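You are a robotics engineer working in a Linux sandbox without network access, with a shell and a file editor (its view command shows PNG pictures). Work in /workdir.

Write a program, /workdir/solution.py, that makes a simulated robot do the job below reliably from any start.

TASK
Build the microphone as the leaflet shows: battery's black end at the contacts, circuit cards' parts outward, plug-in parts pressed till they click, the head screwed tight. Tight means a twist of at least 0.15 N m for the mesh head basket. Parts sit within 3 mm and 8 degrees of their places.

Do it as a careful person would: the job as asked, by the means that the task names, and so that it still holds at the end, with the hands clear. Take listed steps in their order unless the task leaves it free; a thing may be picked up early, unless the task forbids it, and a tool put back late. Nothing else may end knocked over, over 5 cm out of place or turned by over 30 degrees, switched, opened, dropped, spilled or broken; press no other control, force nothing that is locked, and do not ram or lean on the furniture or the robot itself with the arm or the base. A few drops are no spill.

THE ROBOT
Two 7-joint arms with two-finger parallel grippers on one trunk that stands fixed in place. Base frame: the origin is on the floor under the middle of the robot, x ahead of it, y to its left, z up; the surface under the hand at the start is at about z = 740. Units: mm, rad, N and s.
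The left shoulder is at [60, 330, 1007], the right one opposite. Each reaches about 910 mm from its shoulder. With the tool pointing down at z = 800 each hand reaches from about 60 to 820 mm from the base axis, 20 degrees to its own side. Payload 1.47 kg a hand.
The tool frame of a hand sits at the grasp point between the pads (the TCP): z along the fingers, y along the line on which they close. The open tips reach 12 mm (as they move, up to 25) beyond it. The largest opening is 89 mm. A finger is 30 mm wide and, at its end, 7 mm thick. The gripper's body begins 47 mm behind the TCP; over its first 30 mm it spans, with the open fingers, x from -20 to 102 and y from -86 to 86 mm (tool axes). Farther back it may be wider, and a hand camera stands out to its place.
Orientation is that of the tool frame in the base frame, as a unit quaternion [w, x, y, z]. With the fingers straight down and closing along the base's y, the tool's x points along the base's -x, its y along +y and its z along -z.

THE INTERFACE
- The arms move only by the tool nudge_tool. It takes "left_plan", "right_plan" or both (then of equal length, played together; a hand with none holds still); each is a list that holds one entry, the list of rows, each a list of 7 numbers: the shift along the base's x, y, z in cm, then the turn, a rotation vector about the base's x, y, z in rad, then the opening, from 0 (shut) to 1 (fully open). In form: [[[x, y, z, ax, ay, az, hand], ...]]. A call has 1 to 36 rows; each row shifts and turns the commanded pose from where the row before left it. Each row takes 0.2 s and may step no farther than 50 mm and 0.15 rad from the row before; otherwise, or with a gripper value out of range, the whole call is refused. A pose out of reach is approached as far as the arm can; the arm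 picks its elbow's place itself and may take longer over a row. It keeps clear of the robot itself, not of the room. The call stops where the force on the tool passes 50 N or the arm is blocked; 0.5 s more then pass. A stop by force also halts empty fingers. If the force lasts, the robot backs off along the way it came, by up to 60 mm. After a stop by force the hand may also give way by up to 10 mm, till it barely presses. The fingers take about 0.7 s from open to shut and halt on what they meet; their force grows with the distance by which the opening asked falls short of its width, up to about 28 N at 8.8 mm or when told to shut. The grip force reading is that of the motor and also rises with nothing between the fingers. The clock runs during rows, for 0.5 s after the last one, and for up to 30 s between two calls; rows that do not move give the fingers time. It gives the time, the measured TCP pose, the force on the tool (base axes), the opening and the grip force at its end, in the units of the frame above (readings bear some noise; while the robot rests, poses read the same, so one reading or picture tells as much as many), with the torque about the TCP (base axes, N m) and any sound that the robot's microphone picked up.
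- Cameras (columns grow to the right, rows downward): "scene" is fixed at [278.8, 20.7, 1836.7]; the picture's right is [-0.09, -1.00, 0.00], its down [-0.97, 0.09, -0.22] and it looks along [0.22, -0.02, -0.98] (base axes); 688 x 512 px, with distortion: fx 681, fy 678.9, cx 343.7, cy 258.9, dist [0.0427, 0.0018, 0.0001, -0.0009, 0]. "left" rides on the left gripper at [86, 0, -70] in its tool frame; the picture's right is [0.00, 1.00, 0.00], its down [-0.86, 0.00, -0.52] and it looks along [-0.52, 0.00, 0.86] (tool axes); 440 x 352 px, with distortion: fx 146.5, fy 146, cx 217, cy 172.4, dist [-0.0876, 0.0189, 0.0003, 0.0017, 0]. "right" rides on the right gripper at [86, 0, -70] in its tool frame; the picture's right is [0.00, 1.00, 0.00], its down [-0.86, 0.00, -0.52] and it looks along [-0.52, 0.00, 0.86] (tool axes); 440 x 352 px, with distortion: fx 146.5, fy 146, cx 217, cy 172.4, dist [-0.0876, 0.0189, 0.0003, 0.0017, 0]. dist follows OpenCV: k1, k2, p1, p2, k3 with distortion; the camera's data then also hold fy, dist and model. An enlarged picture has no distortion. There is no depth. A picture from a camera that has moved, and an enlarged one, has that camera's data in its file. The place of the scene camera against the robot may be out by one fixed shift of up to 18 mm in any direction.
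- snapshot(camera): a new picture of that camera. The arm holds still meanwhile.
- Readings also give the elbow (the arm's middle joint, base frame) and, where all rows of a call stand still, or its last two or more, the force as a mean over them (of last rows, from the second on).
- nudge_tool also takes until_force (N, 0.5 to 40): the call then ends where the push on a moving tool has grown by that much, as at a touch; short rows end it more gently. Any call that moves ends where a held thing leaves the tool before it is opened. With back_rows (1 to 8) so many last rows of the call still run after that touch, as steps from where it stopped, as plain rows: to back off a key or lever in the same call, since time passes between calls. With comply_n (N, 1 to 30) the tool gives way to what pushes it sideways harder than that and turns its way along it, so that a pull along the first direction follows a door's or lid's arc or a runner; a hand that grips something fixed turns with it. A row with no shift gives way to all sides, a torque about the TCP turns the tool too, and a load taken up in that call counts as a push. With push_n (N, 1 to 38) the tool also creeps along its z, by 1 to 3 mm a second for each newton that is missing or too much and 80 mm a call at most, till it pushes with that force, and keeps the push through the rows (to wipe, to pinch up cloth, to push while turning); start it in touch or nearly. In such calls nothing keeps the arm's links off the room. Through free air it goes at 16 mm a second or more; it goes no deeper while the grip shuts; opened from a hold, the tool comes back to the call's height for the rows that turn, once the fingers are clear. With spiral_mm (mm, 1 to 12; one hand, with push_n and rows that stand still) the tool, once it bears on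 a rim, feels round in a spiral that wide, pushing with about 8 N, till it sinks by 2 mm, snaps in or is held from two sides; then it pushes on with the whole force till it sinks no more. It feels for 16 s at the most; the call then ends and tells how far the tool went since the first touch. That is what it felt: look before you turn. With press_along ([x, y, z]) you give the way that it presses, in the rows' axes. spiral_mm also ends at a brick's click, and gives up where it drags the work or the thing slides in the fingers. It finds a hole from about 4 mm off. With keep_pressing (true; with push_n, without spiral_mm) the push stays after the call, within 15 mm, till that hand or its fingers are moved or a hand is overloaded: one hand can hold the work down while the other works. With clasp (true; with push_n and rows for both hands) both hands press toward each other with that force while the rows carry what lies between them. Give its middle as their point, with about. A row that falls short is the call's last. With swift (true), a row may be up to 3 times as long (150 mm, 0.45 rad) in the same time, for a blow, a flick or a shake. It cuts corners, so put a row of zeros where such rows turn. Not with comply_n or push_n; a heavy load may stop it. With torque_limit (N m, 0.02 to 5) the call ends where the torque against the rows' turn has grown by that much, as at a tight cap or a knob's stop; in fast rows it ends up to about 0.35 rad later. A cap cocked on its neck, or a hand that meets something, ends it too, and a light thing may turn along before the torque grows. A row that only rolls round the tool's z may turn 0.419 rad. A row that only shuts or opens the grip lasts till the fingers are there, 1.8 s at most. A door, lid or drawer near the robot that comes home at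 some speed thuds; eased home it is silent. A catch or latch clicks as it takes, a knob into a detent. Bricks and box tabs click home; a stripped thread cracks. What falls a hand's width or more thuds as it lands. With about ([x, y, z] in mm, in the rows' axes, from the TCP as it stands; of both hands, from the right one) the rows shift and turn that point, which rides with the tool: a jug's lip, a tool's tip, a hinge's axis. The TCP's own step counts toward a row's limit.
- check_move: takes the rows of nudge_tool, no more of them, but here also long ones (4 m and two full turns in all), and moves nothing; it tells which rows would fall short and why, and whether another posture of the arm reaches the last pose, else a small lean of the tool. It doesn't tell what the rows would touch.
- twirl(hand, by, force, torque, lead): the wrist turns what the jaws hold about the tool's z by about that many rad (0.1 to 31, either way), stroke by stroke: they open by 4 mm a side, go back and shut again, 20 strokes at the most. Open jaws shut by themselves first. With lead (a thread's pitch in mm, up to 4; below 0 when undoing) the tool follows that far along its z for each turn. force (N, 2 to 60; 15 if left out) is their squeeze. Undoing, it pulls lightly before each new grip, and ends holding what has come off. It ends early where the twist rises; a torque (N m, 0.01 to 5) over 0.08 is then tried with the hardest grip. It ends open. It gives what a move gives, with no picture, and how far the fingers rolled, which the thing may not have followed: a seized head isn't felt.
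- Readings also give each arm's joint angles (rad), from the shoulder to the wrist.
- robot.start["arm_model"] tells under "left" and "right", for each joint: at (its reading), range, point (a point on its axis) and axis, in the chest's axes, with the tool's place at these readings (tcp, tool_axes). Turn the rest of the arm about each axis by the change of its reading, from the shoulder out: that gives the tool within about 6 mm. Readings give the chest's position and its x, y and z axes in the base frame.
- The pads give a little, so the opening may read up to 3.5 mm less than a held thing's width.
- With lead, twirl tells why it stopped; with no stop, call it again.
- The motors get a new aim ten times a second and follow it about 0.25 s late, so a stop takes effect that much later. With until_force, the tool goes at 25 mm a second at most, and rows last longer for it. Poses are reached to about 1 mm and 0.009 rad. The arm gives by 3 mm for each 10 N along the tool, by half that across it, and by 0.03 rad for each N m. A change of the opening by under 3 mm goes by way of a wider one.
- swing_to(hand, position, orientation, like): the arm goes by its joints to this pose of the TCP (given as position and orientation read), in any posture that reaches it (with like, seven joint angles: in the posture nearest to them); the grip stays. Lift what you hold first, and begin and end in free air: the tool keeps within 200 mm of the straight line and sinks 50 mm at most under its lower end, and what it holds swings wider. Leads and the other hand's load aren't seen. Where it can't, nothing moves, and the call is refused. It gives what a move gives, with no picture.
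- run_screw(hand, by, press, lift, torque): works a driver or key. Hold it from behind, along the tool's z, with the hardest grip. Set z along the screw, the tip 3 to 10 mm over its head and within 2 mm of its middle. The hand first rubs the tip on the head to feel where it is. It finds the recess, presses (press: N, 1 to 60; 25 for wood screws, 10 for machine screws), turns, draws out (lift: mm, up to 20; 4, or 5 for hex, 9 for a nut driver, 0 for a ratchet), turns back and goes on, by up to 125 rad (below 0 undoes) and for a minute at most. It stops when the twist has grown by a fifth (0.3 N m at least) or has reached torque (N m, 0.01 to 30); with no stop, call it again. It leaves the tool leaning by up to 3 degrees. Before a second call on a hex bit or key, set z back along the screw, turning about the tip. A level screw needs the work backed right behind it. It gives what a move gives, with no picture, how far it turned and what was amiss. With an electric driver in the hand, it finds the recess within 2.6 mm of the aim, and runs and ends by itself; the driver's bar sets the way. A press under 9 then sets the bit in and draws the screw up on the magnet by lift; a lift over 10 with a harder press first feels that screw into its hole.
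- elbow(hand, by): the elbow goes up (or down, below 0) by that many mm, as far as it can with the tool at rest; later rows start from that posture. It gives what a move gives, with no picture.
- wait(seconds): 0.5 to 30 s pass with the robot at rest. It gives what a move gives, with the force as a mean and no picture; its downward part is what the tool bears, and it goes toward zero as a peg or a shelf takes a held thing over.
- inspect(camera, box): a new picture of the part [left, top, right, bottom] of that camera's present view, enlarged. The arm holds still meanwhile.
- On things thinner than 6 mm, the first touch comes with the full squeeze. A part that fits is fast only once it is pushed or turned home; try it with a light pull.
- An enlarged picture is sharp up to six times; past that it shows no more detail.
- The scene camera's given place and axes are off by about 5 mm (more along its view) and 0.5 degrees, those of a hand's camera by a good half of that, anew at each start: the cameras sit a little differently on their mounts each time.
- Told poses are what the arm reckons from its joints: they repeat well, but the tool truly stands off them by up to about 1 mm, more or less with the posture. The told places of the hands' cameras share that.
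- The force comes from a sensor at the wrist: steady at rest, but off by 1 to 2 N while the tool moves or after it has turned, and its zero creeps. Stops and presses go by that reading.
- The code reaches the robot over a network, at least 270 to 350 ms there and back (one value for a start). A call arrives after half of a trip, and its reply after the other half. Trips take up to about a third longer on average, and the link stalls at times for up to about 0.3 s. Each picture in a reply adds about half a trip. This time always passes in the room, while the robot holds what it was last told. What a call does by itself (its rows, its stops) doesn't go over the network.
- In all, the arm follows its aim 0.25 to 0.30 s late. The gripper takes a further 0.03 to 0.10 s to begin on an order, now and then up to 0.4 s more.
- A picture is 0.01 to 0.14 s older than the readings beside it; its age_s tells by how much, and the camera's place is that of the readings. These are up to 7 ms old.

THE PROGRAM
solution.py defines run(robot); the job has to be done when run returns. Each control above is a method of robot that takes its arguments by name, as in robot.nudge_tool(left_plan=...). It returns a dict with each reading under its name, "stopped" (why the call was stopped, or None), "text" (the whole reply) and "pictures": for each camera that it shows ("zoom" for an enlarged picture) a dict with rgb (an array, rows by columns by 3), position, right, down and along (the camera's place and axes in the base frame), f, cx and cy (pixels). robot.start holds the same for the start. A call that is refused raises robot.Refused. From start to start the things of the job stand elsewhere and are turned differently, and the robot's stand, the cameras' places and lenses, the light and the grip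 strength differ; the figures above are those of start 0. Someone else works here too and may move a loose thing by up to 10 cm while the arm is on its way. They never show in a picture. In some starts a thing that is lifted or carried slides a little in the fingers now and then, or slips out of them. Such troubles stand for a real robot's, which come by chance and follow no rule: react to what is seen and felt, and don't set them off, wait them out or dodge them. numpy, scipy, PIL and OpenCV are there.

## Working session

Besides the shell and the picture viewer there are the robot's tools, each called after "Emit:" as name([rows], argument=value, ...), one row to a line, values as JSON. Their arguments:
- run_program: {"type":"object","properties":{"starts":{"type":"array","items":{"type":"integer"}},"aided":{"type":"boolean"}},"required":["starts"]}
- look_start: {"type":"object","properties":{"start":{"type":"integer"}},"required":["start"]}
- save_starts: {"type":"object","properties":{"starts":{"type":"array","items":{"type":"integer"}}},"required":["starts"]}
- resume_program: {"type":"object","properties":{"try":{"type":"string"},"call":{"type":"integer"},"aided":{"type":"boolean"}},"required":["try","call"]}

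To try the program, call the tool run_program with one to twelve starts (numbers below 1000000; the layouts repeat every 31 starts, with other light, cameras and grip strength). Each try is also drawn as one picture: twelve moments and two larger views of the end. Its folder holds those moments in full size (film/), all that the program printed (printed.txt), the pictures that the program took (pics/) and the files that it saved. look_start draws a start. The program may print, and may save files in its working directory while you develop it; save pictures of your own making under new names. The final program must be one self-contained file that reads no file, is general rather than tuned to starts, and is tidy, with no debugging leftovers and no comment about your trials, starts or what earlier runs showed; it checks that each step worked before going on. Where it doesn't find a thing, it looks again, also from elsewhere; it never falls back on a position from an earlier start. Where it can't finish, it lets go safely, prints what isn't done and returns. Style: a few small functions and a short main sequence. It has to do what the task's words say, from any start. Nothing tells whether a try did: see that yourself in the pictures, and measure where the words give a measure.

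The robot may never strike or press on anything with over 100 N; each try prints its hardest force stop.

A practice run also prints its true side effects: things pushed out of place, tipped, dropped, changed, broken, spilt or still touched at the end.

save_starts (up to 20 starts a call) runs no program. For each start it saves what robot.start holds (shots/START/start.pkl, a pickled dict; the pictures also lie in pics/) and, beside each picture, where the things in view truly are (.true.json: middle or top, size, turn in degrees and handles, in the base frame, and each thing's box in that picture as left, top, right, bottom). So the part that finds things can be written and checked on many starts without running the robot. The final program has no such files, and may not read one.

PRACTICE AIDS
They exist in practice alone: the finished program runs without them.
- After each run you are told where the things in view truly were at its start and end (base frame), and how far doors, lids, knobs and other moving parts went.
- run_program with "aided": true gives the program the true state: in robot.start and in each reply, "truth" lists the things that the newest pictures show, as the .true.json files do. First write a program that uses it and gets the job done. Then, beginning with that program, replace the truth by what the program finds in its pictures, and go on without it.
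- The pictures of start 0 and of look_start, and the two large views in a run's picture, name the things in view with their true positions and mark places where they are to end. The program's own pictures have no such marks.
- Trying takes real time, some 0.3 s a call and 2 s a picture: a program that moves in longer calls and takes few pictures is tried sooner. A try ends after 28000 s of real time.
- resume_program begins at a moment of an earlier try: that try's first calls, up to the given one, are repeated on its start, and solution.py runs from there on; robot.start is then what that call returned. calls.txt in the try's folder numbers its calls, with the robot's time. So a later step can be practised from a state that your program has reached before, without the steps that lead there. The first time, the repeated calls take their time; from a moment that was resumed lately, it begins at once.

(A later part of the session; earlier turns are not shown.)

```bash
cd /workdir && cat src/g_plan.py src/h_bench.py
```

```text
# ---------------------------------------------------------------- choosing a grip

# Grips that differ only in where the pads lie: the tool's poses in the part's frame, how poorly
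# each holds, and the part's width there.
Grips = namedtuple("Grips", "poses costs width")
# A place for the tool, with the arm's joints and the fingers' opening there.
Stand = namedtuple("Stand", "pose joints opening")
Plan = namedtuple("Plan", "cost hand grip width stand")


def likenesses(kind):
    """The turns that leave a part as it is."""
    count = PARTS[kind].turns or 24
    turns = [turn(Z, 360 * k / count) for k in range(count)]
    if kind in REVERSIBLE:
        turns += [T @ pose(2 * SHAPES[kind].centre) @ turn(X, 180) for T in turns]
    return np.array(turns)


def nearest_likeness(kind, T, reference):
    """The pose that looks like T and is turned least from reference."""
    options = T @ likenesses(kind)
    T = options[np.einsum("nij,ij->n", options[:, :3, :3], reference[:3, :3]).argmax()]
    return T if PARTS[kind].turns else T @ turn(Z, heading(T[:3, :3].T @ reference[:3, 0]))


def pad_cost(patch, forward, aside, end, weight, middle):
    """How poorly a pad holds this patch when it points forward and its end lies there; the weight acts at middle."""
    inward = np.c_[(end - patch) @ forward, 16 - np.abs((patch - end) @ aside), 36 - (end - patch) @ forward].min(axis=1)
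    held = patch[inward > 0]
    if len(held) < 2 or inward.max() < 2.9:
        return np.inf
    spread = np.sqrt(held.var(axis=0).sum()) + 1
    lever = norm(held.mean(axis=0) - middle)
    off_middle = (held.mean(axis=0) - end) @ aside
    return (2.5 / spread) ** 2 + (5.5 / inward.max()) ** 2 + weight * lever / spread / 5 + (off_middle / 12) ** 2


@functools.cache
def grips(kind):
    """The ways to hold a part, by pinch and lean of the tool."""
    part, tree, found = PARTS[kind], cKDTree(SHAPES[kind].points), []
    for pinch, lean in itertools.product(part.pinches, range(-165, 181, 15)):
        patch = np.array(list(itertools.product(*[np.linspace(a, b, int((b - a) / 1.5) + 1) for a, b in pinch[2:]])))
        forward, aside = turn(X, lean)[1:3, 1:3] @ [0, -1], turn(X, lean)[1:3, 1]
        spheres, span = hand_balls(pinch.width + 0.8), max(8, np.ptp(patch @ aside) / 2 - 6)
        ends = [((patch @ forward).min() + depth) * forward + ((patch @ aside).mean() + offset) * aside
                for depth in (3, 4, 5, 6, 7.5, 9, 12, 16, 22, 30, 38, 46) for offset in np.linspace(-span, span, 5)]
        middle = place(inverse(pinch.frame), part.middle * Z)[1:]
        costs = np.array([pad_cost(patch, forward, aside, end, part.weight, middle) for end in ends])
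        spots = np.array([pinch.frame @ pose((0, *(end - tip(pinch.width) * forward))) for end in ends])[costs < 8]
        for side in (1, -1) if part.turns == 1 else (1,):
            poses = spots @ (turn(X, lean) @ turn(Z, 90 * side) @ DOWN)
            gaps = tree.query(carried(poses, spheres)[..., :3], distance_upper_bound=50)[0] - spheres[:, 3]
            fine = (gaps.min(axis=1) > -0.2) & (gaps[:, -len(BODY_BALLS):].min(axis=1) > 6)
            if fine.any():
                found.append(Grips(poses[fine], costs[costs < 8][fine] + 0.25 * slopes(poses[:1]) ** 2, pinch.width))
    return found


def slopes(poses):
    """How far the tool leans from straight down, in rad."""
    return np.arccos(np.clip(-poses[:, 2, 2], -1, 1))


def room_costs(space, poses, width, opening, slack=0.0):
    """How cramped a hand is at each of these poses, shut and open, and on its way back from there."""
    fingers = carried(poses, np.vstack([finger_balls(width), finger_balls(opening)]))
    body = carried(poses, BODY_BALLS)
    costs, low = np.full(len(poses), np.inf), space.above(fingers)
    clear = (low > 0.3 - slack) & (space.above(body) > 8 - 2 * slack)
    if clear.any():
        back = np.c_[-poses[clear, :3, 2], np.zeros(clear.sum())][:, None]
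        near = np.minimum(space.beside(fingers[clear], 6), space.beside(fingers[clear, 1::2] + 25 * back, 6))
        wide = np.min([space.beside(body[clear] + way, 20) for way in (0, 50 * back, 100 * back, [0, 0, 45, 0])], axis=0)
        cost = 2 * (1 - near / 6) ** 2 + 2 * (1 - wide / 20) ** 2 + 2 * np.clip(1 - low[clear] / 3, 0, 1) ** 2
        costs[clear] = np.where((near > 0.3 - slack) & (wide > 5 - 2 * slack), cost, np.inf)
    return costs


def reach_costs(hand, space, poses, lift, back=0.0):
    """How strained the arm is at each of these poses and when raised and drawn back from there; and its joints."""
    costs, joints = np.full(len(poses), np.inf), np.zeros((len(poses), 7))
    tried = np.flatnonzero((norm(place_all(poses, -150 * Z) - hand.arm.shoulder) < 800) & (slopes(poses) < 1.85))
    tried = tried[space.gap(carried(poses[tried] @ pose(-15 * Z), BODY_BALLS[::3]), 1) > -10]
    if len(tried):
        joints[tried], ok = hand.arm.solve(poses[tried])
        tried = tried[ok]
    if len(tried):
        raised, ok = hand.arm.solve(pose(lift * Z) @ poses[tried] @ pose(-back * Z), joints[tried])
        gap = space.gap(hand.arm.link_balls(hand.arm.forward(joints[tried])[1]))
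        strain = hand.arm.strain(joints[tried]) + hand.arm.strain(raised) / 2
        across = (np.maximum(-hand.side * poses[tried, 1, 3], 0) / 350) ** 2
        costs[tried] = np.where(ok & (gap > 5), strain + across + 1 - gap / 25 + 0.4 * slopes(poses[tried]) ** 2, np.inf)
    for T in hand.failed_at:
        costs += 3 * ((norm(poses[:, :3, 3] - T[:3, 3]) < 60) & (np.einsum("nij,ij->n", poses[:, :3, :3], T[:3, :3]) > 2.8))
    return costs, joints


def place_all(poses, point):
    return poses[:, :3, :3] @ point + poses[:, :3, 3]


class Site:
    """Where a hand is to take or put a part: the poses that the part may have there, and the room round it."""

    def __init__(self, space, poses, lift, back, openings, costs=0.0):
        self.space, self.poses, self.retreat, self.openings = space, np.asarray(poses), (lift, back), openings
        self.costs, self.slack = costs, 0.0

    def reach(self, hand, families):
        """For each family of grips (row) and pose of the part (column) the cost of reaching there."""
        middles = np.array([family.poses[family.costs.argmin()] for family in families])
        costs, _ = reach_costs(hand, self.space, (self.poses[None] @ middles[:, None]).reshape(-1, 4, 4), *self.retreat)
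        return costs.reshape(len(families), -1) + self.costs

    def room(self, family, reach):
        """For each grip of a family the least cost here, and the tool's pose and the opening for it."""
        order = np.argsort(reach)[:np.isfinite(reach).sum()]
        openings = [min(family.width + extra, WIDE) for extra in self.openings]
        for columns in np.array_split(order, -(-len(order) // 8))[:6]:
            poses = self.poses[columns][None] @ family.poses[:, None]
            costs = np.stack([room_costs(self.space, poses.reshape(-1, 4, 4), family.width, opening, self.slack)
                              .reshape(poses.shape[:2]) + reach[columns] + 0.7 * k for k, opening in enumerate(openings)], axis=2)
            if np.isfinite(costs).any():
                break
        column, opening = np.unravel_index(costs.reshape(len(poses), -1).argmin(axis=1), costs.shape[1:])
        return costs.min(axis=(1, 2)), poses[np.arange(len(poses)), column], np.array(openings)[opening]

    def stand(self, hand, T, opening):
        reach, joints = reach_costs(hand, self.space, T[None], *self.retreat)
        return Stand(T, joints[0], opening) if np.isfinite(reach[0]) else None


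def reachable(hand, families, sites):
    """The families with which this hand reaches all sites, each with its costs of reaching them."""
    entries = [(family,) for family in families]
    for site in sites:
        rows = site.reach(hand, [entry[0] for entry in entries]) if entries else []
        entries = [(*entry, row) for entry, row in zip(entries, rows) if np.isfinite(row).any()]
    return entries


def best_plan(hands, families, *sites):
    """The hand and grip that serve these sites best, with its stand at the first; None if there is none."""
    ranked = [(family.costs.min() + sum(row.min() for row in rows), hand, family, rows)
              for hand in hands for family, *rows in reachable(hand, families, sites)]
    best, enough = None, np.inf
    for bound, hand, family, rows in sorted(ranked, key=lambda entry: entry[0]):
        if bound >= enough:
            break
        totals, rooms = family.costs, []
        for site, row in zip(sites, rows):
            if np.isfinite(totals).any():
                rooms.append(site.room(family, row))
                totals = totals + rooms[-1][0]
        for k in np.argsort(totals)[:3]:
            if totals[k] < (best.cost if best else np.inf):
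                stands = [site.stand(hand, poses[k], openings[k]) for site, (_, poses, openings) in zip(sites, rooms)]
                if all(stands):
                    best = Plan(totals[k], hand, family.poses[k], family.width, stands[0])
                    enough = bound + 0.4 * (best.cost - bound) - 0.1
    return best


def onward_costs(hands, families, here, there):
    """For each pose of the site here, about what it costs to bring the part from it to the site there."""
    best = np.full(len(here.poses), np.inf)
    for hand in hands:
        for family, second, first in reachable(hand, families, (there, here)):
            costs, columns = family.costs + there.room(family, second)[0], np.flatnonzero(np.isfinite(first))
            poses = (here.poses[columns][None] @ family.poses[np.isfinite(costs), None]).reshape(-1, 4, 4)
            low = here.space.above(carried(poses, hand_balls(family.width))).reshape(-1, len(columns))
            costs = np.where(low > 0.5, costs[np.isfinite(costs), None] + 2 * np.clip(1 - low / 3, 0, 1) ** 2, np.inf)
            best[columns] = np.minimum(best[columns], first[columns] + costs.min(axis=0, initial=np.inf))
    return best


def wobble(kind, T):
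    """How easily a part that rests at T, on a floor at height 0, tips over."""
    corners = place(T, SHAPES[kind].corners)
    _, footprint, _ = cv2.minAreaRect(corners[corners[:, 2] < 1.5, :2].astype(np.float32))
    return (place(T, PARTS[kind].middle * Z)[2] / (min(footprint) + 1)) ** 2


# ---------------------------------------------------------------- keeping track of the bench

STATIONS = [(460, 240), (540, 420), (380, 170), (580, 220)]  # where the hands look from, each on its side


def station_pose(hand, number):
    x, y = STATIONS[number % len(STATIONS)]
    return pose((x, y * hand.side, 1200)) @ turn(Y, -15) @ turn(Z, 180) @ DOWN


def overview(hand):
    ys = sorted([-140 * hand.side, 690 * hand.side])
    view = hand.overview(np.array([225, ys[0]]), np.array([970, ys[1]]))
    dumpview(view, 'over_%s_%d' % (hand.name, CALLS[0])) #DEV
    return view


class Bench:
    """The hands, and what is known of the things on the table."""

    def __init__(self, robot):
        self.hands = [Hand(robot, name) for name in ("left", "right")]
        self.base, self.holders, self.leaflet = Thing("base"), Thing("holders"), Thing("leaflet")
        self.loose = [Thing(step.kind) for step in STEPS]
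        self.in_holders = {}
        for kind, T in HELD:
            self.in_holders[next(part for part in self.loose if part.kind == kind and part not in self.in_holders)] = T
        self.parked, self.surveys, self.stale = set(), 0, True
        self.setbacks = (Setback, robot.Refused)

    @property
    def mat(self):
        return self.holders.pose

    @property
    def floor(self):
        return Floor(self.mat, self.base.pose)

    def things(self, *without):
        """All that stands on the table in a known place."""
        without = [*without, *[hand.load for hand in self.hands]]
        return [thing for thing in (self.base, self.holders, self.leaflet, *self.loose)
                if thing.pose is not None and thing not in without]

    def space(self, *without):
        return Space(self.things(*without), self.mat)

    def others(self, *without):
        return [(thing.shape, thing.pose) for thing in self.things(*without)]

    def park(self, hand, space=None):
        if hand not in self.parked:
            hand.travel(space or self.space(), pose((190, 620 * hand.side, 1130)) @ turn(Z, 180 + 65 * hand.side) @ DOWN)
            self.parked.add(hand)

    def use(self, hand, space=None):
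        """Takes the other hand out of this one's way."""
        self.park(self.hands[hand is self.hands[0]], space)
        self.parked.discard(hand)
        return hand

    def sights(self, hand_views, point, *without):
        """Sights in which all things but these are struck out."""
        sights = [Sight(view, hand.white, point, self.base.pose) for hand, view in hand_views]
        for sight, thing in itertools.product(sights, self.things(*without)):
            sight.cover(thing.shape.pieces[thing is self.base:], thing.pose)
        return sights

    def find_base(self, hand_views):
        """Finds the desk base anew in overviews."""
        plain = Thing("base")
        sights = [Sight(view, hand.white, self.mat[:3, 3]) for hand, view in hand_views]
        for sight in sights:
            sight.keep_to_table()
            sight.cover(self.leaflet.shape.pieces, self.leaflet.pose)
        find_parts([plain], sights, Floor(self.mat))
        log('base found', plain.quality, shortpose(plain.pose)) #DEV
        if plain.quality < 0.4:
            raise Setback("the desk base is not to be seen")
        self.base.pose = plain.pose

    def first_look(self):
        """Finds the mat, the leaflet and the desk base from high above."""
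        for number in range(len(STATIONS)):
            try:
                for hand in self.hands:
                    hand.swing(station_pose(hand, number))
                hand_views = [(hand, overview(hand)) for hand in self.hands]
                for hand, view in hand_views:
                    hand.white = mat_tint(view)
                sights = [Sight(view, hand.white, view.eye * [1, 1, 0] + TABLE * Z) for hand, view in hand_views]
                self.set_mat(find_mat(sights))
                self.leaflet.pose = find_leaflet(sights, self.mat)
                self.find_base(hand_views)
                return hand_views
            except self.setbacks as setback:
                print(setback)
        raise Setback("the kit is not to be seen")

    def set_mat(self, T):
        self.holders.pose = T
        for part, place_on_mat in self.in_holders.items():
            part.pose = T @ place_on_mat

    def calibrate(self, hand, first_view):
        """Finds how the hand's camera sits, from the fingers and from views of the desk base or the holders."""
        space = Space(self.things(), shifted(self.mat, 112 * Z))
        self.use(hand, space)
        target, middle = self.base, place(self.base.pose, TOP * Z)
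        if norm((middle - hand.arm.shoulder)[:2]) > 700:
            target, middle = self.holders, place(self.mat, (-290 * hand.side * np.sign(-self.mat[1, 0]), 50, 10))
        out, views = heading(middle - hand.arm.shoulder), [first_view]
        for yaw, rise in ((90, 58), (180, 75), (270, 58)):
            level = turn(Z, out + yaw * hand.side) @ DOWN
            eye = middle + (np.cos(np.radians(rise)) * level[:3, 0] / np.sin(np.radians(rise)) + Z) * (980 - middle[2])
            tools = [turn(turn(Z, out)[:3, 1], -lean) @ level for lean in (rise // 5, 25, 40)]
            tools = np.array([shifted(T, eye - place(T, CAMERA[:3, 3])) for T in tools])
            postures, ok = hand.arm.solve(tools)
            for k in np.flatnonzero(ok & (space.gap(carried(tools, hand.balls())) > 10))[:1]:
                hand.travel(space, tools[k], postures[k])
                views.append(hand.view(middle[None], 125))
                dumpview(views[-1], 'calib_%d' % CALLS[0]) #DEV
        T, correction = fit_mount(target.shape, target.pose, views, finger_shape(hand.opening))
        hand.mount = nudged(hand.mount, correction)
        log('calib', hand.name, target.kind, len(views), shortpose(T), correction * [1, 1, 1, 57, 57, 57]) #DEV
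        if target is self.base:
            self.base.pose = T
        self.park(hand, space)

    def survey(self):
        """Looks the whole bench over, each time from other places, and finds the loose parts."""
        self.surveys += 1
        for hand in sorted(self.hands, key=lambda hand: hand in self.parked):
            self.parked.discard(hand)
            hand.travel(Space(self.things(), shifted(self.mat, 112 * Z)), station_pose(hand, self.surveys - 1))
            if not hand.load and hand.asked != WIDE:
                hand.grip(WIDE)
        self.read_overviews([(hand, overview(hand)) for hand in self.hands])
        self.stale = False

    def read_overviews(self, hand_views):
        views, level = [view for _, view in hand_views], trust((5, 5, 0.01), (0.002, 0.002, 1))
        self.set_mat(fit(MAT_WITH_HOLDERS, self.mat, views, level, self.others(self.holders), 4.0))
        self.leaflet.pose = fit_leaflet(self.leaflet.pose, views)
        fits = [(fit(self.base.shape, self.base.pose, [view], level, reach=4.0), view) for view in views]
        share = max(support(self.base.shape, T, [view])[0] for T, view in fits)
        log('survey base %.2f' % share, 'mat', shortpose(self.mat)) #DEV
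        if share < 0.45:
            self.find_base(hand_views)
        parts = [part for part in self.loose if part not in (*self.in_holders, *[hand.load for hand in self.hands])]
        sights = self.sights(hand_views, self.mat[:3, 3], *parts)
        for sight in sights:
            sight.keep_to_table()
        find_parts(parts, sights, self.floor)
        log('survey', ' '.join('%s %.2f%s' % (p.kind, p.quality, offtruth(p)) for p in parts)) #DEV

    def examine(self, hand, part, views):
        """Finds a part exactly in close views."""
        near = [thing for thing in self.things(part) if thing in self.loose
                and norm(thing.centre - part.centre) < thing.shape.radius + part.shape.radius + 25]
        for thing in near:
            thing.pose = fit(thing.shape, thing.pose, views, trust(1.5, 2), self.others(thing), 2.0)
        sights, others = self.sights([(hand, view) for view in views], part.centre, part), self.others(part)
        if part in self.in_holders:
            poses = [fit(part.shape, part.pose, views, trust((3, 3, 0.7), (2, 2, 1)), others, 4.0)]
        else:
            poses = [rest_fit(part.kind, part.pose, views, self.floor, others)]
            poses += search(part.kind, part.centre, sights, self.floor, others, 5 if part.shape.radius > 20 else 8)
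        guesses = [judge(part.shape, T, sights, others) for T in poses]
        best = max(guesses, key=lambda guess: guess.score)
        log('examine', part.kind, ['%.0f/%.2f' % (g.score, g.quality) for g in guesses], shortpose(best.pose), difference(part.pose, nearest_likeness(part.kind, best.pose, part.pose), part.shape.centre) * [1, 1, 1, 57, 57, 57]) #DEV
        for v in views: dumpview(v, 'exam_%d_%d' % (CALLS[0], views.index(v)), kind=part.kind, T=best.pose, T0=part.pose, white=hand.white, mat=self.mat, base=self.base.pose, things=[(t.kind, t.pose) for t in self.things(part)]) #DEV
        if best.quality < 0.2 and support(part.shape, best.pose, views, others)[0] < 0.45:
            self.lose(part)
            raise Setback("the %s is not where it was seen" % part.kind)
        part.pose, part.examined = nearest_likeness(part.kind, best.pose, part.pose), True

    def refit_base(self, wide_views, close_views):
        """Finds the desk base exactly, most of all where the close views show it."""
        shape, others = self.base.shape, self.others(self.base)
        T = fit(shape, self.base.pose, wide_views, trust((4, 4, 0.7), (0.15, 0.15, 2)), others, 4.0)
        share = support(shape, T, wide_views, others)[0]
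        log('refit base', share, difference(self.base.pose, T) * [1, 1, 1, 57, 57, 57]) #DEV
        if share < 0.35:
            self.stale = True
            raise Setback("the desk base is not where it was seen")
        self.base.pose = fit(shape, T, close_views, trust((0.6, 0.6, 0.4), (0.03, 0.03, 0.1)), others, 1.0)
        log('    local', support(shape, self.base.pose, close_views, others), difference(T, self.base.pose)[:3], shortpose(self.base.pose)) #DEV
        for v in close_views: dumpview(v, 'site_%d_%d' % (CALLS[0], close_views.index(v)), T=self.base.pose, blockers=[b[1] for b in v.blockers], built=BUILT[:]) #DEV

    def lose(self, part):
        part.not_at.append(part.centre)
        part.pose = None
        self.in_holders.pop(part, None)

    def free_spots(self, part):
        """Places on the mat with room for a part, the handiest first."""
        points = np.array([(x, y, 0) for x, y in grid(MAT[0] / 2, 15)])
        points = place(self.mat, points[np.all(np.abs(points[:, :2]) < MAT[:2] / 2 - part.shape.radius - 5, axis=1)])
        room = self.space(part).tree.query(points + 10 * Z)[0] - part.shape.radius
        far = np.max([norm(points - hand.arm.shoulder * [1, 1, 0] - points * Z) for hand in self.hands], axis=0)
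        costs = 4 * np.clip(1 - room / 70, 0, None) ** 2 + ((far - 560) / 130) ** 2
        return distinct(part.shape, [pose(points[k]) for k in np.argsort(costs) if room[k] > -part.shape.radius / 2], 90, 1, 4)

    def build_in(self, part, seat):
        BUILT.append((part.kind, seat)) #DEV
        self.loose.remove(part)
        self.base.shape = Shape(*self.base.shape.pieces, *[piece.moved(seat) for piece in part.shape.pieces])
        for hand in self.hands:
            hand.failed_at.clear()
```

```bash
cd /workdir && cat src/i_job.py
```

```text
# ---------------------------------------------------------------- where a part comes from and where it goes

def clear_height(bench, step):
    """How far above its seat a part must hang to clear what is built."""
    points = place(inverse(step.seat), bench.base.shape.points)
    return points[norm(points[:, :2]) < norm(SHAPES[step.kind].corners[:, :2]).max() + 3, 2].max()


def source_site(bench, part):
    return Site(bench.space(part), part.pose @ likenesses(part.kind), 25, 35, (20, 12, 6))


def seat_site(bench, part, step):
    likes = likenesses(part.kind)[:None if any(hand.load for hand in bench.hands) else 24]
    poses = [bench.base.pose @ shifted(step.seat, drop * Z) @ likes for drop in step.drops]
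    return Site(bench.space(part), np.vstack(poses), clear_height(bench, step) - step.drops[0] + 15, 0, (8,),
                np.repeat(2.5 * np.arange(len(poses)), len(likes)))


def relay_sites(bench, part, step):
    """Sites on the mat where a part may be laid down, to be taken again with a better grip."""
    likes, lying = likenesses(part.kind), np.array(rests(part.kind)[::3] + rests(part.kind)[-1:])
    costs = np.array([0.3 * wobble(part.kind, T) - 0.5 * T[2, 2] for T in lying])
    lying, costs = lying[costs < 6], costs[costs < 6]
    for spot in bench.free_spots(part):
        site = Site(bench.space(part), (spot @ lying[:, None] @ likes).reshape(-1, 4, 4), 35, 0, (10,))
        onward = onward_costs(bench.hands, grips(part.kind), site, seat_site(bench, part, step)).reshape(len(lying), -1)
        site.costs = np.repeat(costs + np.minimum(onward.min(axis=1), 20 - 4 * lying[:, 2, 2]), len(likes))
        log('relay spot', spot[:3, 3], 'onward', np.isfinite(onward.min(axis=1)).sum(), 'of', len(lying), onward.min()) #DEV
        yield site


def first_plan(hands, families, sites, *before):
    """The best plan for the first of these sites that has a good one, else the best of all."""
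    plans = []
    for site in sites:
        plans += filter(None, [best_plan(hands, families, *before, site)])
        if plans and plans[-1].cost < 18:
            break
    return min(plans, key=lambda plan: plan.cost, default=None)


def choose(bench, step):
    """The part to take for this step and the plan for it; a twin is left for the step that it suits better."""
    parts = [part for part in bench.loose if part.kind == step.kind]
    steps = [other for other in STEPS if other.kind == step.kind][-len(parts):]
    plans = [[best_plan(bench.hands, grips(step.kind), source_site(bench, part), seat_site(bench, part, other))
              for other in steps] for part in parts]
    first, *_ = min(itertools.permutations(range(len(parts))), key=lambda order: sum(
        plans[k][turn_].cost if plans[k][turn_] else 30 for turn_, k in enumerate(order)))
    part, plan = parts[first], plans[first][0]
    if plan is None or plan.cost > 14:
        relay = first_plan(bench.hands, grips(part.kind), relay_sites(bench, part, step), source_site(bench, part))
        plan = min(filter(None, [plan, relay]), key=lambda plan: plan.cost, default=None)
    return part, plan


# ---------------------------------------------------------------- taking

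@contextlib.contextmanager
def remembering(hand, stand):
    """Makes later plans avoid a stand at which something went wrong."""
    try:
        yield
    except Setback:
        hand.failed_at.append(stand.pose)
        raise


def stand_off(space, goal, opening):
    """The nearest pose behind goal in which the open hand is clear of everything."""
    options = [backed(goal, distance) for distance in range(20, 130, 8)]
    return options[np.argmax(space.beside(carried(options, hand_balls(opening))) > 8)]


def look_at(bench, thing, centre):
    """Brings a hand to where it sees a point from near; gives the hand and two views of the thing there."""
    space, leans = bench.space(), itertools.product(range(0, 360, 30), (-40, -15, 0, 25, 50))
    tools = np.array([backed(pose(centre) @ turn(Z, yaw) @ turn(Y, lean) @ DOWN, 45 + thing.shape.radius) for yaw, lean in leans])
    options = [(hand, *reach_costs(hand, space, tools, 20)) for hand in bench.hands]
    room = room_costs(space, tools, 60, 60)
    hand, costs, joints = min(options, key=lambda option: (option[1] + room).min())
    k = np.argmin(costs + room)
    if not np.isfinite(costs[k] + room[k]):
        raise Setback("no hand gets near the %s" % thing.kind)
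    stand = Stand(tools[k], joints[k], 60)
    hand.failed_at.append(stand.pose)
    return hand, bench.use(hand).two_views(space, stand, centre + thing.shape.radius * np.vstack([np.eye(3), -np.eye(3)]))[0]


def check_hold(hand):
    """Sees where the part sits in the fingers now."""
    part, closing, held = hand.load, hand.pose[:3, 1], place(hand.pose, (tip(hand.width) - 6) * Z)
    foot = part.corners[part.shape.corners[:, 2] < 20]
    views = [hand.view(points).unblocked(1) for points in (part.corners, foot)[:1 + (part.shape.radius > 35)]]
    level = unit(np.cross(closing, Z + 0.01 * X))
    axes = np.c_[level, closing, np.cross(level, closing)]

    def fitted(T, shift, tilt, reach):
        T = fit(part.shape, T, views, trust(shift, tilt, axes, held - place(T, part.shape.centre)), reach=reach)
        return Guess(support(part.shape, T, views)[0], T, 0)

    steady, slid = fitted(part.pose, (0.4, 0.3, 0.5), (0.6, 1.5, 0.6), 2.0), [part.pose]
    if steady.score < 0.5:
        views = [hand.view(part.corners, 25).unblocked(1)]
        slid = [nudged(part.pose, np.r_[-fall * Z, swing * closing], place(inverse(part.pose), held))
                for fall in (0, 7) for swing in np.radians(range(-60, 61, 15))]
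    slid = max((fitted(T, (1, 0.3, 4), (0.6, 10, 0.6), 8.0) for T in slid), key=lambda guess: guess.score)
    log('hold %.2f %.2f' % (steady.score, slid.score), hand.opening, *[difference(hand.grasp, inverse(hand.pose) @ g.pose, part.shape.centre) * [1, 1, 1, 57, 57, 57] for g in (steady, slid)]) #DEV
    dumpview(views[0], 'hold_%d' % CALLS[0], kind=part.kind, T=steady.pose, T1=slid.pose, T0=part.pose) #DEV
    best = slid if slid.score > steady.score + 0.08 else steady
    if best.score < 0.3:
        hand.misses = np.inf
        raise Setback("the %s is not held as it should be" % part.kind)
    part.pose, hand.grasp = best.pose, inverse(hand.pose) @ best.pose


def close_on(hand, part, goal, width):
    """Moves the open fingers in to goal and shuts them on the part."""
    hand.line(goal, 6, until_force=6)
    log('at part', difference(goal, hand.pose)[:3], hand.force) #DEV
    if norm(hand.pose[:3, 3] - goal[:3, 3]) > 3:
        raise Setback("the fingers did not get round the %s" % part.kind)
    hand.grip(0)
    if not -4.5 < hand.opening - width < 3:
        raise Setback("the fingers did not close on the %s" % part.kind)


def lift_out(hand, space):
    """Raises the held part till it is clear of its surroundings."""
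    heights = np.arange(22, 100, 8)
    points = place(hand.load.pose, hand.load.shape.points[::3])
    gaps = space.beside(carried([pose(height * Z) for height in heights], np.c_[points, np.zeros(len(points))]))
    if not hand.line(shifted(hand.aim, heights[np.argmax(gaps > 3)] * Z), 6, until_force=8) and hand.stopped:
        part, hand.load = hand.load, None
        raise Setback("the %s did not come free" % part.kind)


def take(bench, part, plan):
    """Looks at the part and picks it up, unless it lies otherwise than the plan had it."""
    hand, (goal, _, opening) = bench.use(plan.hand), plan.stand
    part.pose = seen = goal @ inverse(plan.grip)
    stand = plan.stand._replace(pose=stand_off(bench.space(), goal, opening))
    bench.examine(hand, part, *hand.two_views(bench.space(), stand, part.corners))
    change, goal = difference(seen, part.pose, part.shape.centre), part.pose @ plan.grip
    room = room_costs(bench.space(part), goal[None], plan.width, opening, 0.7)[0]
    if norm(change[:3]) > 8 or norm(change[3:]) > 0.2 or not np.isfinite(room):
        return
    stand, end = stand_off(bench.space(), goal, opening), place(plan.grip, tip(plan.width) * Z)
    hand.arrive(stand, tip(plan.width) * Z, goal[:3, 2])
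    try:
        close_on(hand, part, shifted(hand.aim, goal[:3, 3] - stand[:3, 3]), plan.width)
        play = difference(inverse(plan.grip), inverse(hand.pose) @ part.pose, end)
        hand.load, hand.grasp, hand.width = part, nudged(inverse(plan.grip), play * [1, 0, 1, 0, 1, 0], end), plan.width
        hand.misses = 0
        bench.in_holders.pop(part, None)
        lift_out(hand, bench.space())
    except Setback:
        hand.grip(opening)
        hand.line(stand, 12)
        raise
    check_hold(hand)


def fetch(bench, step):
    """Picks up the step's part, or looks for it."""
    if any(part.pose is None for part in bench.loose if part.kind == step.kind):
        return bench.survey()
    part, plan = choose(bench, step)
    if plan:
        log('=====', part.kind, plan.hand.name, '%.1f' % plan.cost, plan.width, place(plan.grip, [0, 0, tip(plan.width)]), 'lean %.0f' % angle(plan.grip[:3, 2], -Z), 'slope %.0f' % angle(plan.stand.pose[:3, 2], -Z), plan.stand.opening) #DEV
        with remembering(plan.hand, plan.stand):
            take(bench, part, plan)
    elif not part.examined:
        hand, views = look_at(bench, part, part.centre)
        bench.examine(hand, part, views)
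    else:
        bench.lose(part)
        raise Setback("there is no room to take the %s" % part.kind)


# ---------------------------------------------------------------- putting

def let_go(hand, opening):
    """Opens the fingers and draws them back."""
    part, hand.load = hand.load, None
    hand.grip(opening)
    depth = tip(opening) - place(inverse(hand.pose), part.corners)[:, 2].min()
    hand.line(backed(hand.aim, np.clip(depth, 0, 50) + 20), 12)


def set_down(bench, hand, stand):
    """Lays the held part on the mat."""
    part = hand.load
    hand.travel(bench.space(), shifted(stand.pose, 25 * Z), stand.joints)
    check_hold(hand)
    way = part.corners[:, 2].min() - bench.mat[2, 3]
    hand.line(shifted(hand.aim, -(way + 1.5) * Z), 4, until_force=4)
    log('set down', part.kind, part.corners[:, 2].min() - bench.mat[2, 3], shortpose(part.pose)) #DEV
    if part.corners[:, 2].min() > bench.mat[2, 3] + 6:
        bench.stale = True
        raise Setback("something is in the way of the %s" % part.kind)
    let_go(hand, stand.opening)
    part.pose, part.examined = settle(part.kind, part.pose, bench.floor), False


def put_away(bench, hand):
    """Lowers the held part to the mat by feel, however it sits in the fingers."""
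    part, space, spot = hand.load, bench.space(), bench.free_spots(hand.load)[0]
    height = 2 * part.shape.radius + 30
    tools = np.array([spot @ pose(height * Z) @ turn(Z, yaw) @ turn(Y, lean) @ DOWN
                      for yaw in range(0, 360, 30) for lean in (0, 30)])
    costs, joints = reach_costs(hand, space, tools, -height + 25)
    k = np.argmin(costs + room_costs(space, pose((30 - height) * Z) @ tools, hand.width, hand.width + 10))
    hand.travel(space, tools[k], joints[k])
    hand.line(shifted(hand.aim, (2 - space.above(carried([hand.aim], hand_balls(hand.width)))[0]) * Z), 6, until_force=4)
    let_go(hand, hand.width + 10)
    part.pose = None


def height_above(bench, part, step):
    return (inverse(bench.base.pose @ step.seat) @ part.pose)[2, 3]


def feel_home(bench, hand, step, drop):
    """Lowers the held part to drop above its seat and presses it if need be; tells whether it got there."""
    part, hand.heard = hand.load, ""

    def left():
        return height_above(bench, part, step) - drop

    hand.line(shifted(hand.aim, -(left() + 1) * Z), 4, until_force=4)
    log('touch: left %.1f of %.1f' % (left(), step.entry - drop), hand.force) #DEV
    if "snap" not in hand.heard and left() > max(2.5, step.entry - drop - 3.5):
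        dumpview(hand.view(part.corners), 'touch_%d' % CALLS[0], kind=part.kind, T=part.pose) #DEV
        if step.kind == "basket":
            return False
        hand.push(20 if step.clicks else 10, spiral_mm=3)
    elif not step.clicks and (not drop or left() > 2.5):
        hand.push(8)
    for force in (14, 22, 30) if step.clicks else ():
        if "snap" not in hand.heard and left() < step.entry - 2:
            hand.push(force)
    log('pushed: left %.1f' % left(), hand.heard, hand.force, difference(bench.base.pose @ step.seat, part.pose) * [1, 1, 1, 57, 57, 57]) #DEV
    return "snap" in hand.heard if step.clicks else left() < 2.5


def insert(bench, hand, step, stand):
    """Carries the held part to its place and sets it in; tells whether it went home."""
    part, base, clear = hand.load, bench.base, clear_height(bench, step)
    off = inverse(base.pose @ step.seat) @ stand.pose @ hand.grasp
    like = nearest_likeness(part.kind, np.eye(4), off)
    hand.grasp, drop = hand.grasp @ inverse(like), round(off[2, 3] - like[2, 3])
    part.pose = hand.pose @ hand.grasp

    def above(height):
        return base.pose @ shifted(step.seat, height * Z) @ inverse(hand.grasp)

    mouth = place(base.pose @ step.seat, lathe((min(part.shape.size[0], 50) + 10, step.entry)))
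    wide, close = hand.two_views(bench.space(), stand._replace(pose=above(clear + 14)),
                                 place(base.pose, SHAPES["base"].corners), mouth)
    check_hold(hand)
    bench.refit_base(wide, close)
    if not np.isfinite(room_costs(bench.space(), above(drop)[None], hand.width, stand.opening, 1.5)[0]):
        raise Setback("the %s has shifted in the fingers" % part.kind)
    hand.line(above(clear + 11))
    hand.arrive(above(clear + 3), hand.grasp[:3, 3], -Z)
    if not feel_home(bench, hand, step, drop):
        hand.line(shifted(hand.aim, 3 * Z), 0.5, until_force=6)
        if not hand.stopped or height_above(bench, part, step) > drop + 4:
            hand.line(shifted(hand.aim, (clear + 14 - height_above(bench, part, step)) * Z), 6, until_force=12)
            return False
    let_go(hand, stand.opening)
    return True


def seen_at_seat(bench, hand, part, step, views):
    """The pose in which a part shows at or above its seat; None if it does not."""
    base, others = bench.base, bench.others(part)
    wide = [hand.view(place(base.pose, SHAPES["base"].corners))]
    base.pose = fit(base.shape, base.pose, wide + list(views), trust((2, 2, 0.3), (0.1, 0.1, 1)), bench.others(base, part), 2.0)
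    others, seat = bench.others(part), base.pose @ step.seat
    fits = [fit(part.shape, shifted(seat, height * Z), views, trust((0.4, 0.4, 3), 2), others, 4.0)
            for height in range(0, step.drops[-1] + 7, 6)]
    shares = [support(part.shape, T, views, others)[0] - 0.05 * (k > 0) for k, T in enumerate(fits)]
    T = fits[np.argmax(shares)]
    log('SEAT', part.kind, np.round(shares, 2), difference(seat, T, part.shape.centre) * [1, 1, 1, 57, 57, 57], truthrel(part.kind, step.seat)) #DEV
    dumpview(views[-1], 'seat_%d' % CALLS[0], kind=part.kind, T=T) #DEV
    return T if max(shares) > 0.36 else None


def check_seat(bench, hand, part, step, highest):
    """Makes sure that a part sits upright and no higher than this above its seat, from a second place if in doubt."""
    views = [hand.view(place(bench.base.pose @ step.seat, part.shape.corners))]
    for last in (False, True):
        part.pose = seen_at_seat(bench, hand, part, step, views)
        if part.pose is not None and height_above(bench, part, step) < highest and angle(part.pose[:3, 2], Z) < 6:
            return
        if not last:
            part.pose = bench.base.pose @ step.seat
            hand, views = look_at(bench, part, part.centre)
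    raise Setback("the %s does not sit in its place" % part.kind)


def deliver(bench, hand, step):
    """Sets the held part in and gives it, or lays it down if this grip won't do."""
    part, held = hand.load, [Grips(inverse(hand.grasp)[None], np.zeros(1), hand.width)]
    site = seat_site(bench, part, step)
    site.slack = 1.0
    plan = best_plan([bench.use(hand)], held, site) if hand.misses < 3 else None
    if plan:
        hand.misses += 1
        with remembering(hand, plan.stand):
            if not insert(bench, hand, step, plan.stand):
                raise Setback("the %s does not go in" % part.kind)
        check_seat(bench, hand, part, step, 9 if step.kind == "basket" else 3)
        return part
    plan = first_plan([hand], held, relay_sites(bench, part, step)) if hand.misses < 6 else None
    hand.misses += 1
    if plan:
        log('===== relay', part.kind, '%.1f' % plan.cost, 'slope %.0f' % angle(plan.stand.pose[:3, 2], -Z)) #DEV
        with remembering(hand, plan.stand):
            set_down(bench, hand, plan.stand)
    else:
        put_away(bench, hand)


# ---------------------------------------------------------------- screwing the head on

TWIST = 0.28  # N m with which the basket is screwed tight


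def screw_grip(lean):
    """The tool's pose in the basket's frame."""
    return pose(42 * Z) @ turn(Y, lean) @ DOWN


def screw_plan(bench, basket):
    """The hand, its lean and its stand at the start of the easiest stroke of 120 degrees round the basket."""
    space, options = bench.space(basket), []
    for hand, lean in itertools.product(bench.hands, (0, -12, 12, -25, 25, -40, 40)):
        tools = np.array([basket.pose @ turn(Z, -yaw) @ screw_grip(lean) for yaw in range(0, 360, 8)])
        costs, joints = reach_costs(hand, space, tools, 10, 50)
        costs += room_costs(space, tools, 51, 66) + 9 * (np.abs(joints - np.roll(joints, 1, axis=0)).max(axis=1) > 1)
        worst = np.max([np.roll(costs, -k) for k in range(16)], axis=0)
        options.append((worst.min(), hand, lean, Stand(tools[worst.argmin()], joints[worst.argmin()], 66)))
    cost, *plan = min(options, key=lambda option: option[0])
    log('screw plan', cost, plan[0].name, plan[1]) #DEV
    if not np.isfinite(cost):
        raise Setback("no hand reaches the basket")
    return plan


def tighten(hand, stroke, twist):
    """Turns bit by bit with the hardest grip; tells whether the twist got high enough."""
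    hand.grip(0)
    for degrees in np.arange(1.3, 36, 1.3):
        hand.glide([stroke(degrees)])
        log('   tighten %.1f %.3f' % (degrees, twist()), hand.force) #DEV
        if twist() > TWIST:
            return True
    return False


def screw_tight(bench, basket):
    """Screws the basket down stroke by stroke; gives True once it is tight."""
    hand, lean, stand = screw_plan(bench, basket)
    with remembering(bench.use(hand), stand):
        views, = hand.two_views(bench.space(), stand._replace(pose=backed(stand.pose, 65)), basket.corners)
        seen = fit(basket.shape, basket.pose, views, trust(2, 0.2), bench.others(basket), 4.0)
        log('basket seen', difference(basket.pose, seen), support(basket.shape, seen, views, bench.others(basket))) #DEV
        start, basket.pose = shifted(stand.pose, difference(basket.pose, seen, 42 * Z)[:3]), seen
        hand.arrive(start, np.zeros(3), start[:3, 2])
        start, axis, idle = hand.aim, basket.pose[:3, 2], hand.torque

        def stroke(degrees):
            return nudged(start, np.r_[-degrees / 120 * axis, -np.radians(degrees) * axis])

        def twist():
            return (hand.torque - idle) @ axis

        tight = firm = False
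        for count in range(30):
            idle = hand.torque
            if firm:
                tight, firm = tighten(hand, stroke, twist), False
            else:
                hand.grip(45)
                firm = not hand.glide([stroke(degrees) for degrees in range(8, 121, 8)], torque_limit=0.13) or twist() > 0.12
            log('stroke', count, 'twist %.3f' % twist(), hand.force, hand.opening, hand.stopped[:70]) #DEV
            gripped = hand.opening > 46
            hand.grip(stand.opening)
            if tight or not gripped or not hand.line(start):
                break
        hand.line(backed(hand.aim, 65), 12)
        if not tight:
            raise Setback("the basket is not tight yet")
    return hand


# ---------------------------------------------------------------- the job

def persist(bench, action, *arguments):
    """Repeats an action, whatever goes wrong in between, till it gives a result."""
    for _ in range(24):
        try:
            result = action(bench, *arguments)
            if result:
                return result
        except bench.setbacks as setback:
            print(setback)
            log('SETBACK', setback) #DEV
    raise Setback("giving up")


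def prepare(bench):
    """Gets to know the bench and the cameras."""
    if bench.base.pose is None:
        bench.uncalibrated = sorted(bench.first_look(), key=lambda pair: norm(pair[0].arm.shoulder - bench.base.centre))
    while bench.uncalibrated:
        bench.calibrate(*bench.uncalibrated[-1])
        bench.uncalibrated.pop()
    bench.survey()
    return bench.surveys > 1 or all(part.pose is not None for part in bench.loose)


def advance(bench, step):
    """Does the next thing toward a step of the leaflet; gives the part once it sits in its place."""
    loaded = [hand for hand in bench.hands if hand.load]
    if bench.stale:
        return bench.survey()
    return deliver(bench, loaded[0], step) if loaded else fetch(bench, step)


def build(bench, step):
    part = persist(bench, advance, step)
    if step.kind == "basket":
        check_seat(bench, persist(bench, screw_tight, part), part, step, 3)
    bench.build_in(part, step.seat)


def withdraw(bench):
    """Lays down what is still held and takes the hands out of the way."""
    for hand in bench.hands:
        if hand.load:
            put_away(bench, hand)
        bench.park(hand)
    return True


def run(robot):
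    bench, steps = Bench(robot), list(STEPS)
    with contextlib.suppress(Setback):
        persist(bench, prepare)
        while steps:
            build(bench, steps[0])
            steps.pop(0)
    with contextlib.suppress(Setback):
        if bench.base.pose is not None:
            persist(bench, withdraw)
    print("Not done: " + ", ".join(step.kind for step in steps) if steps else "The microphone is built.")
```

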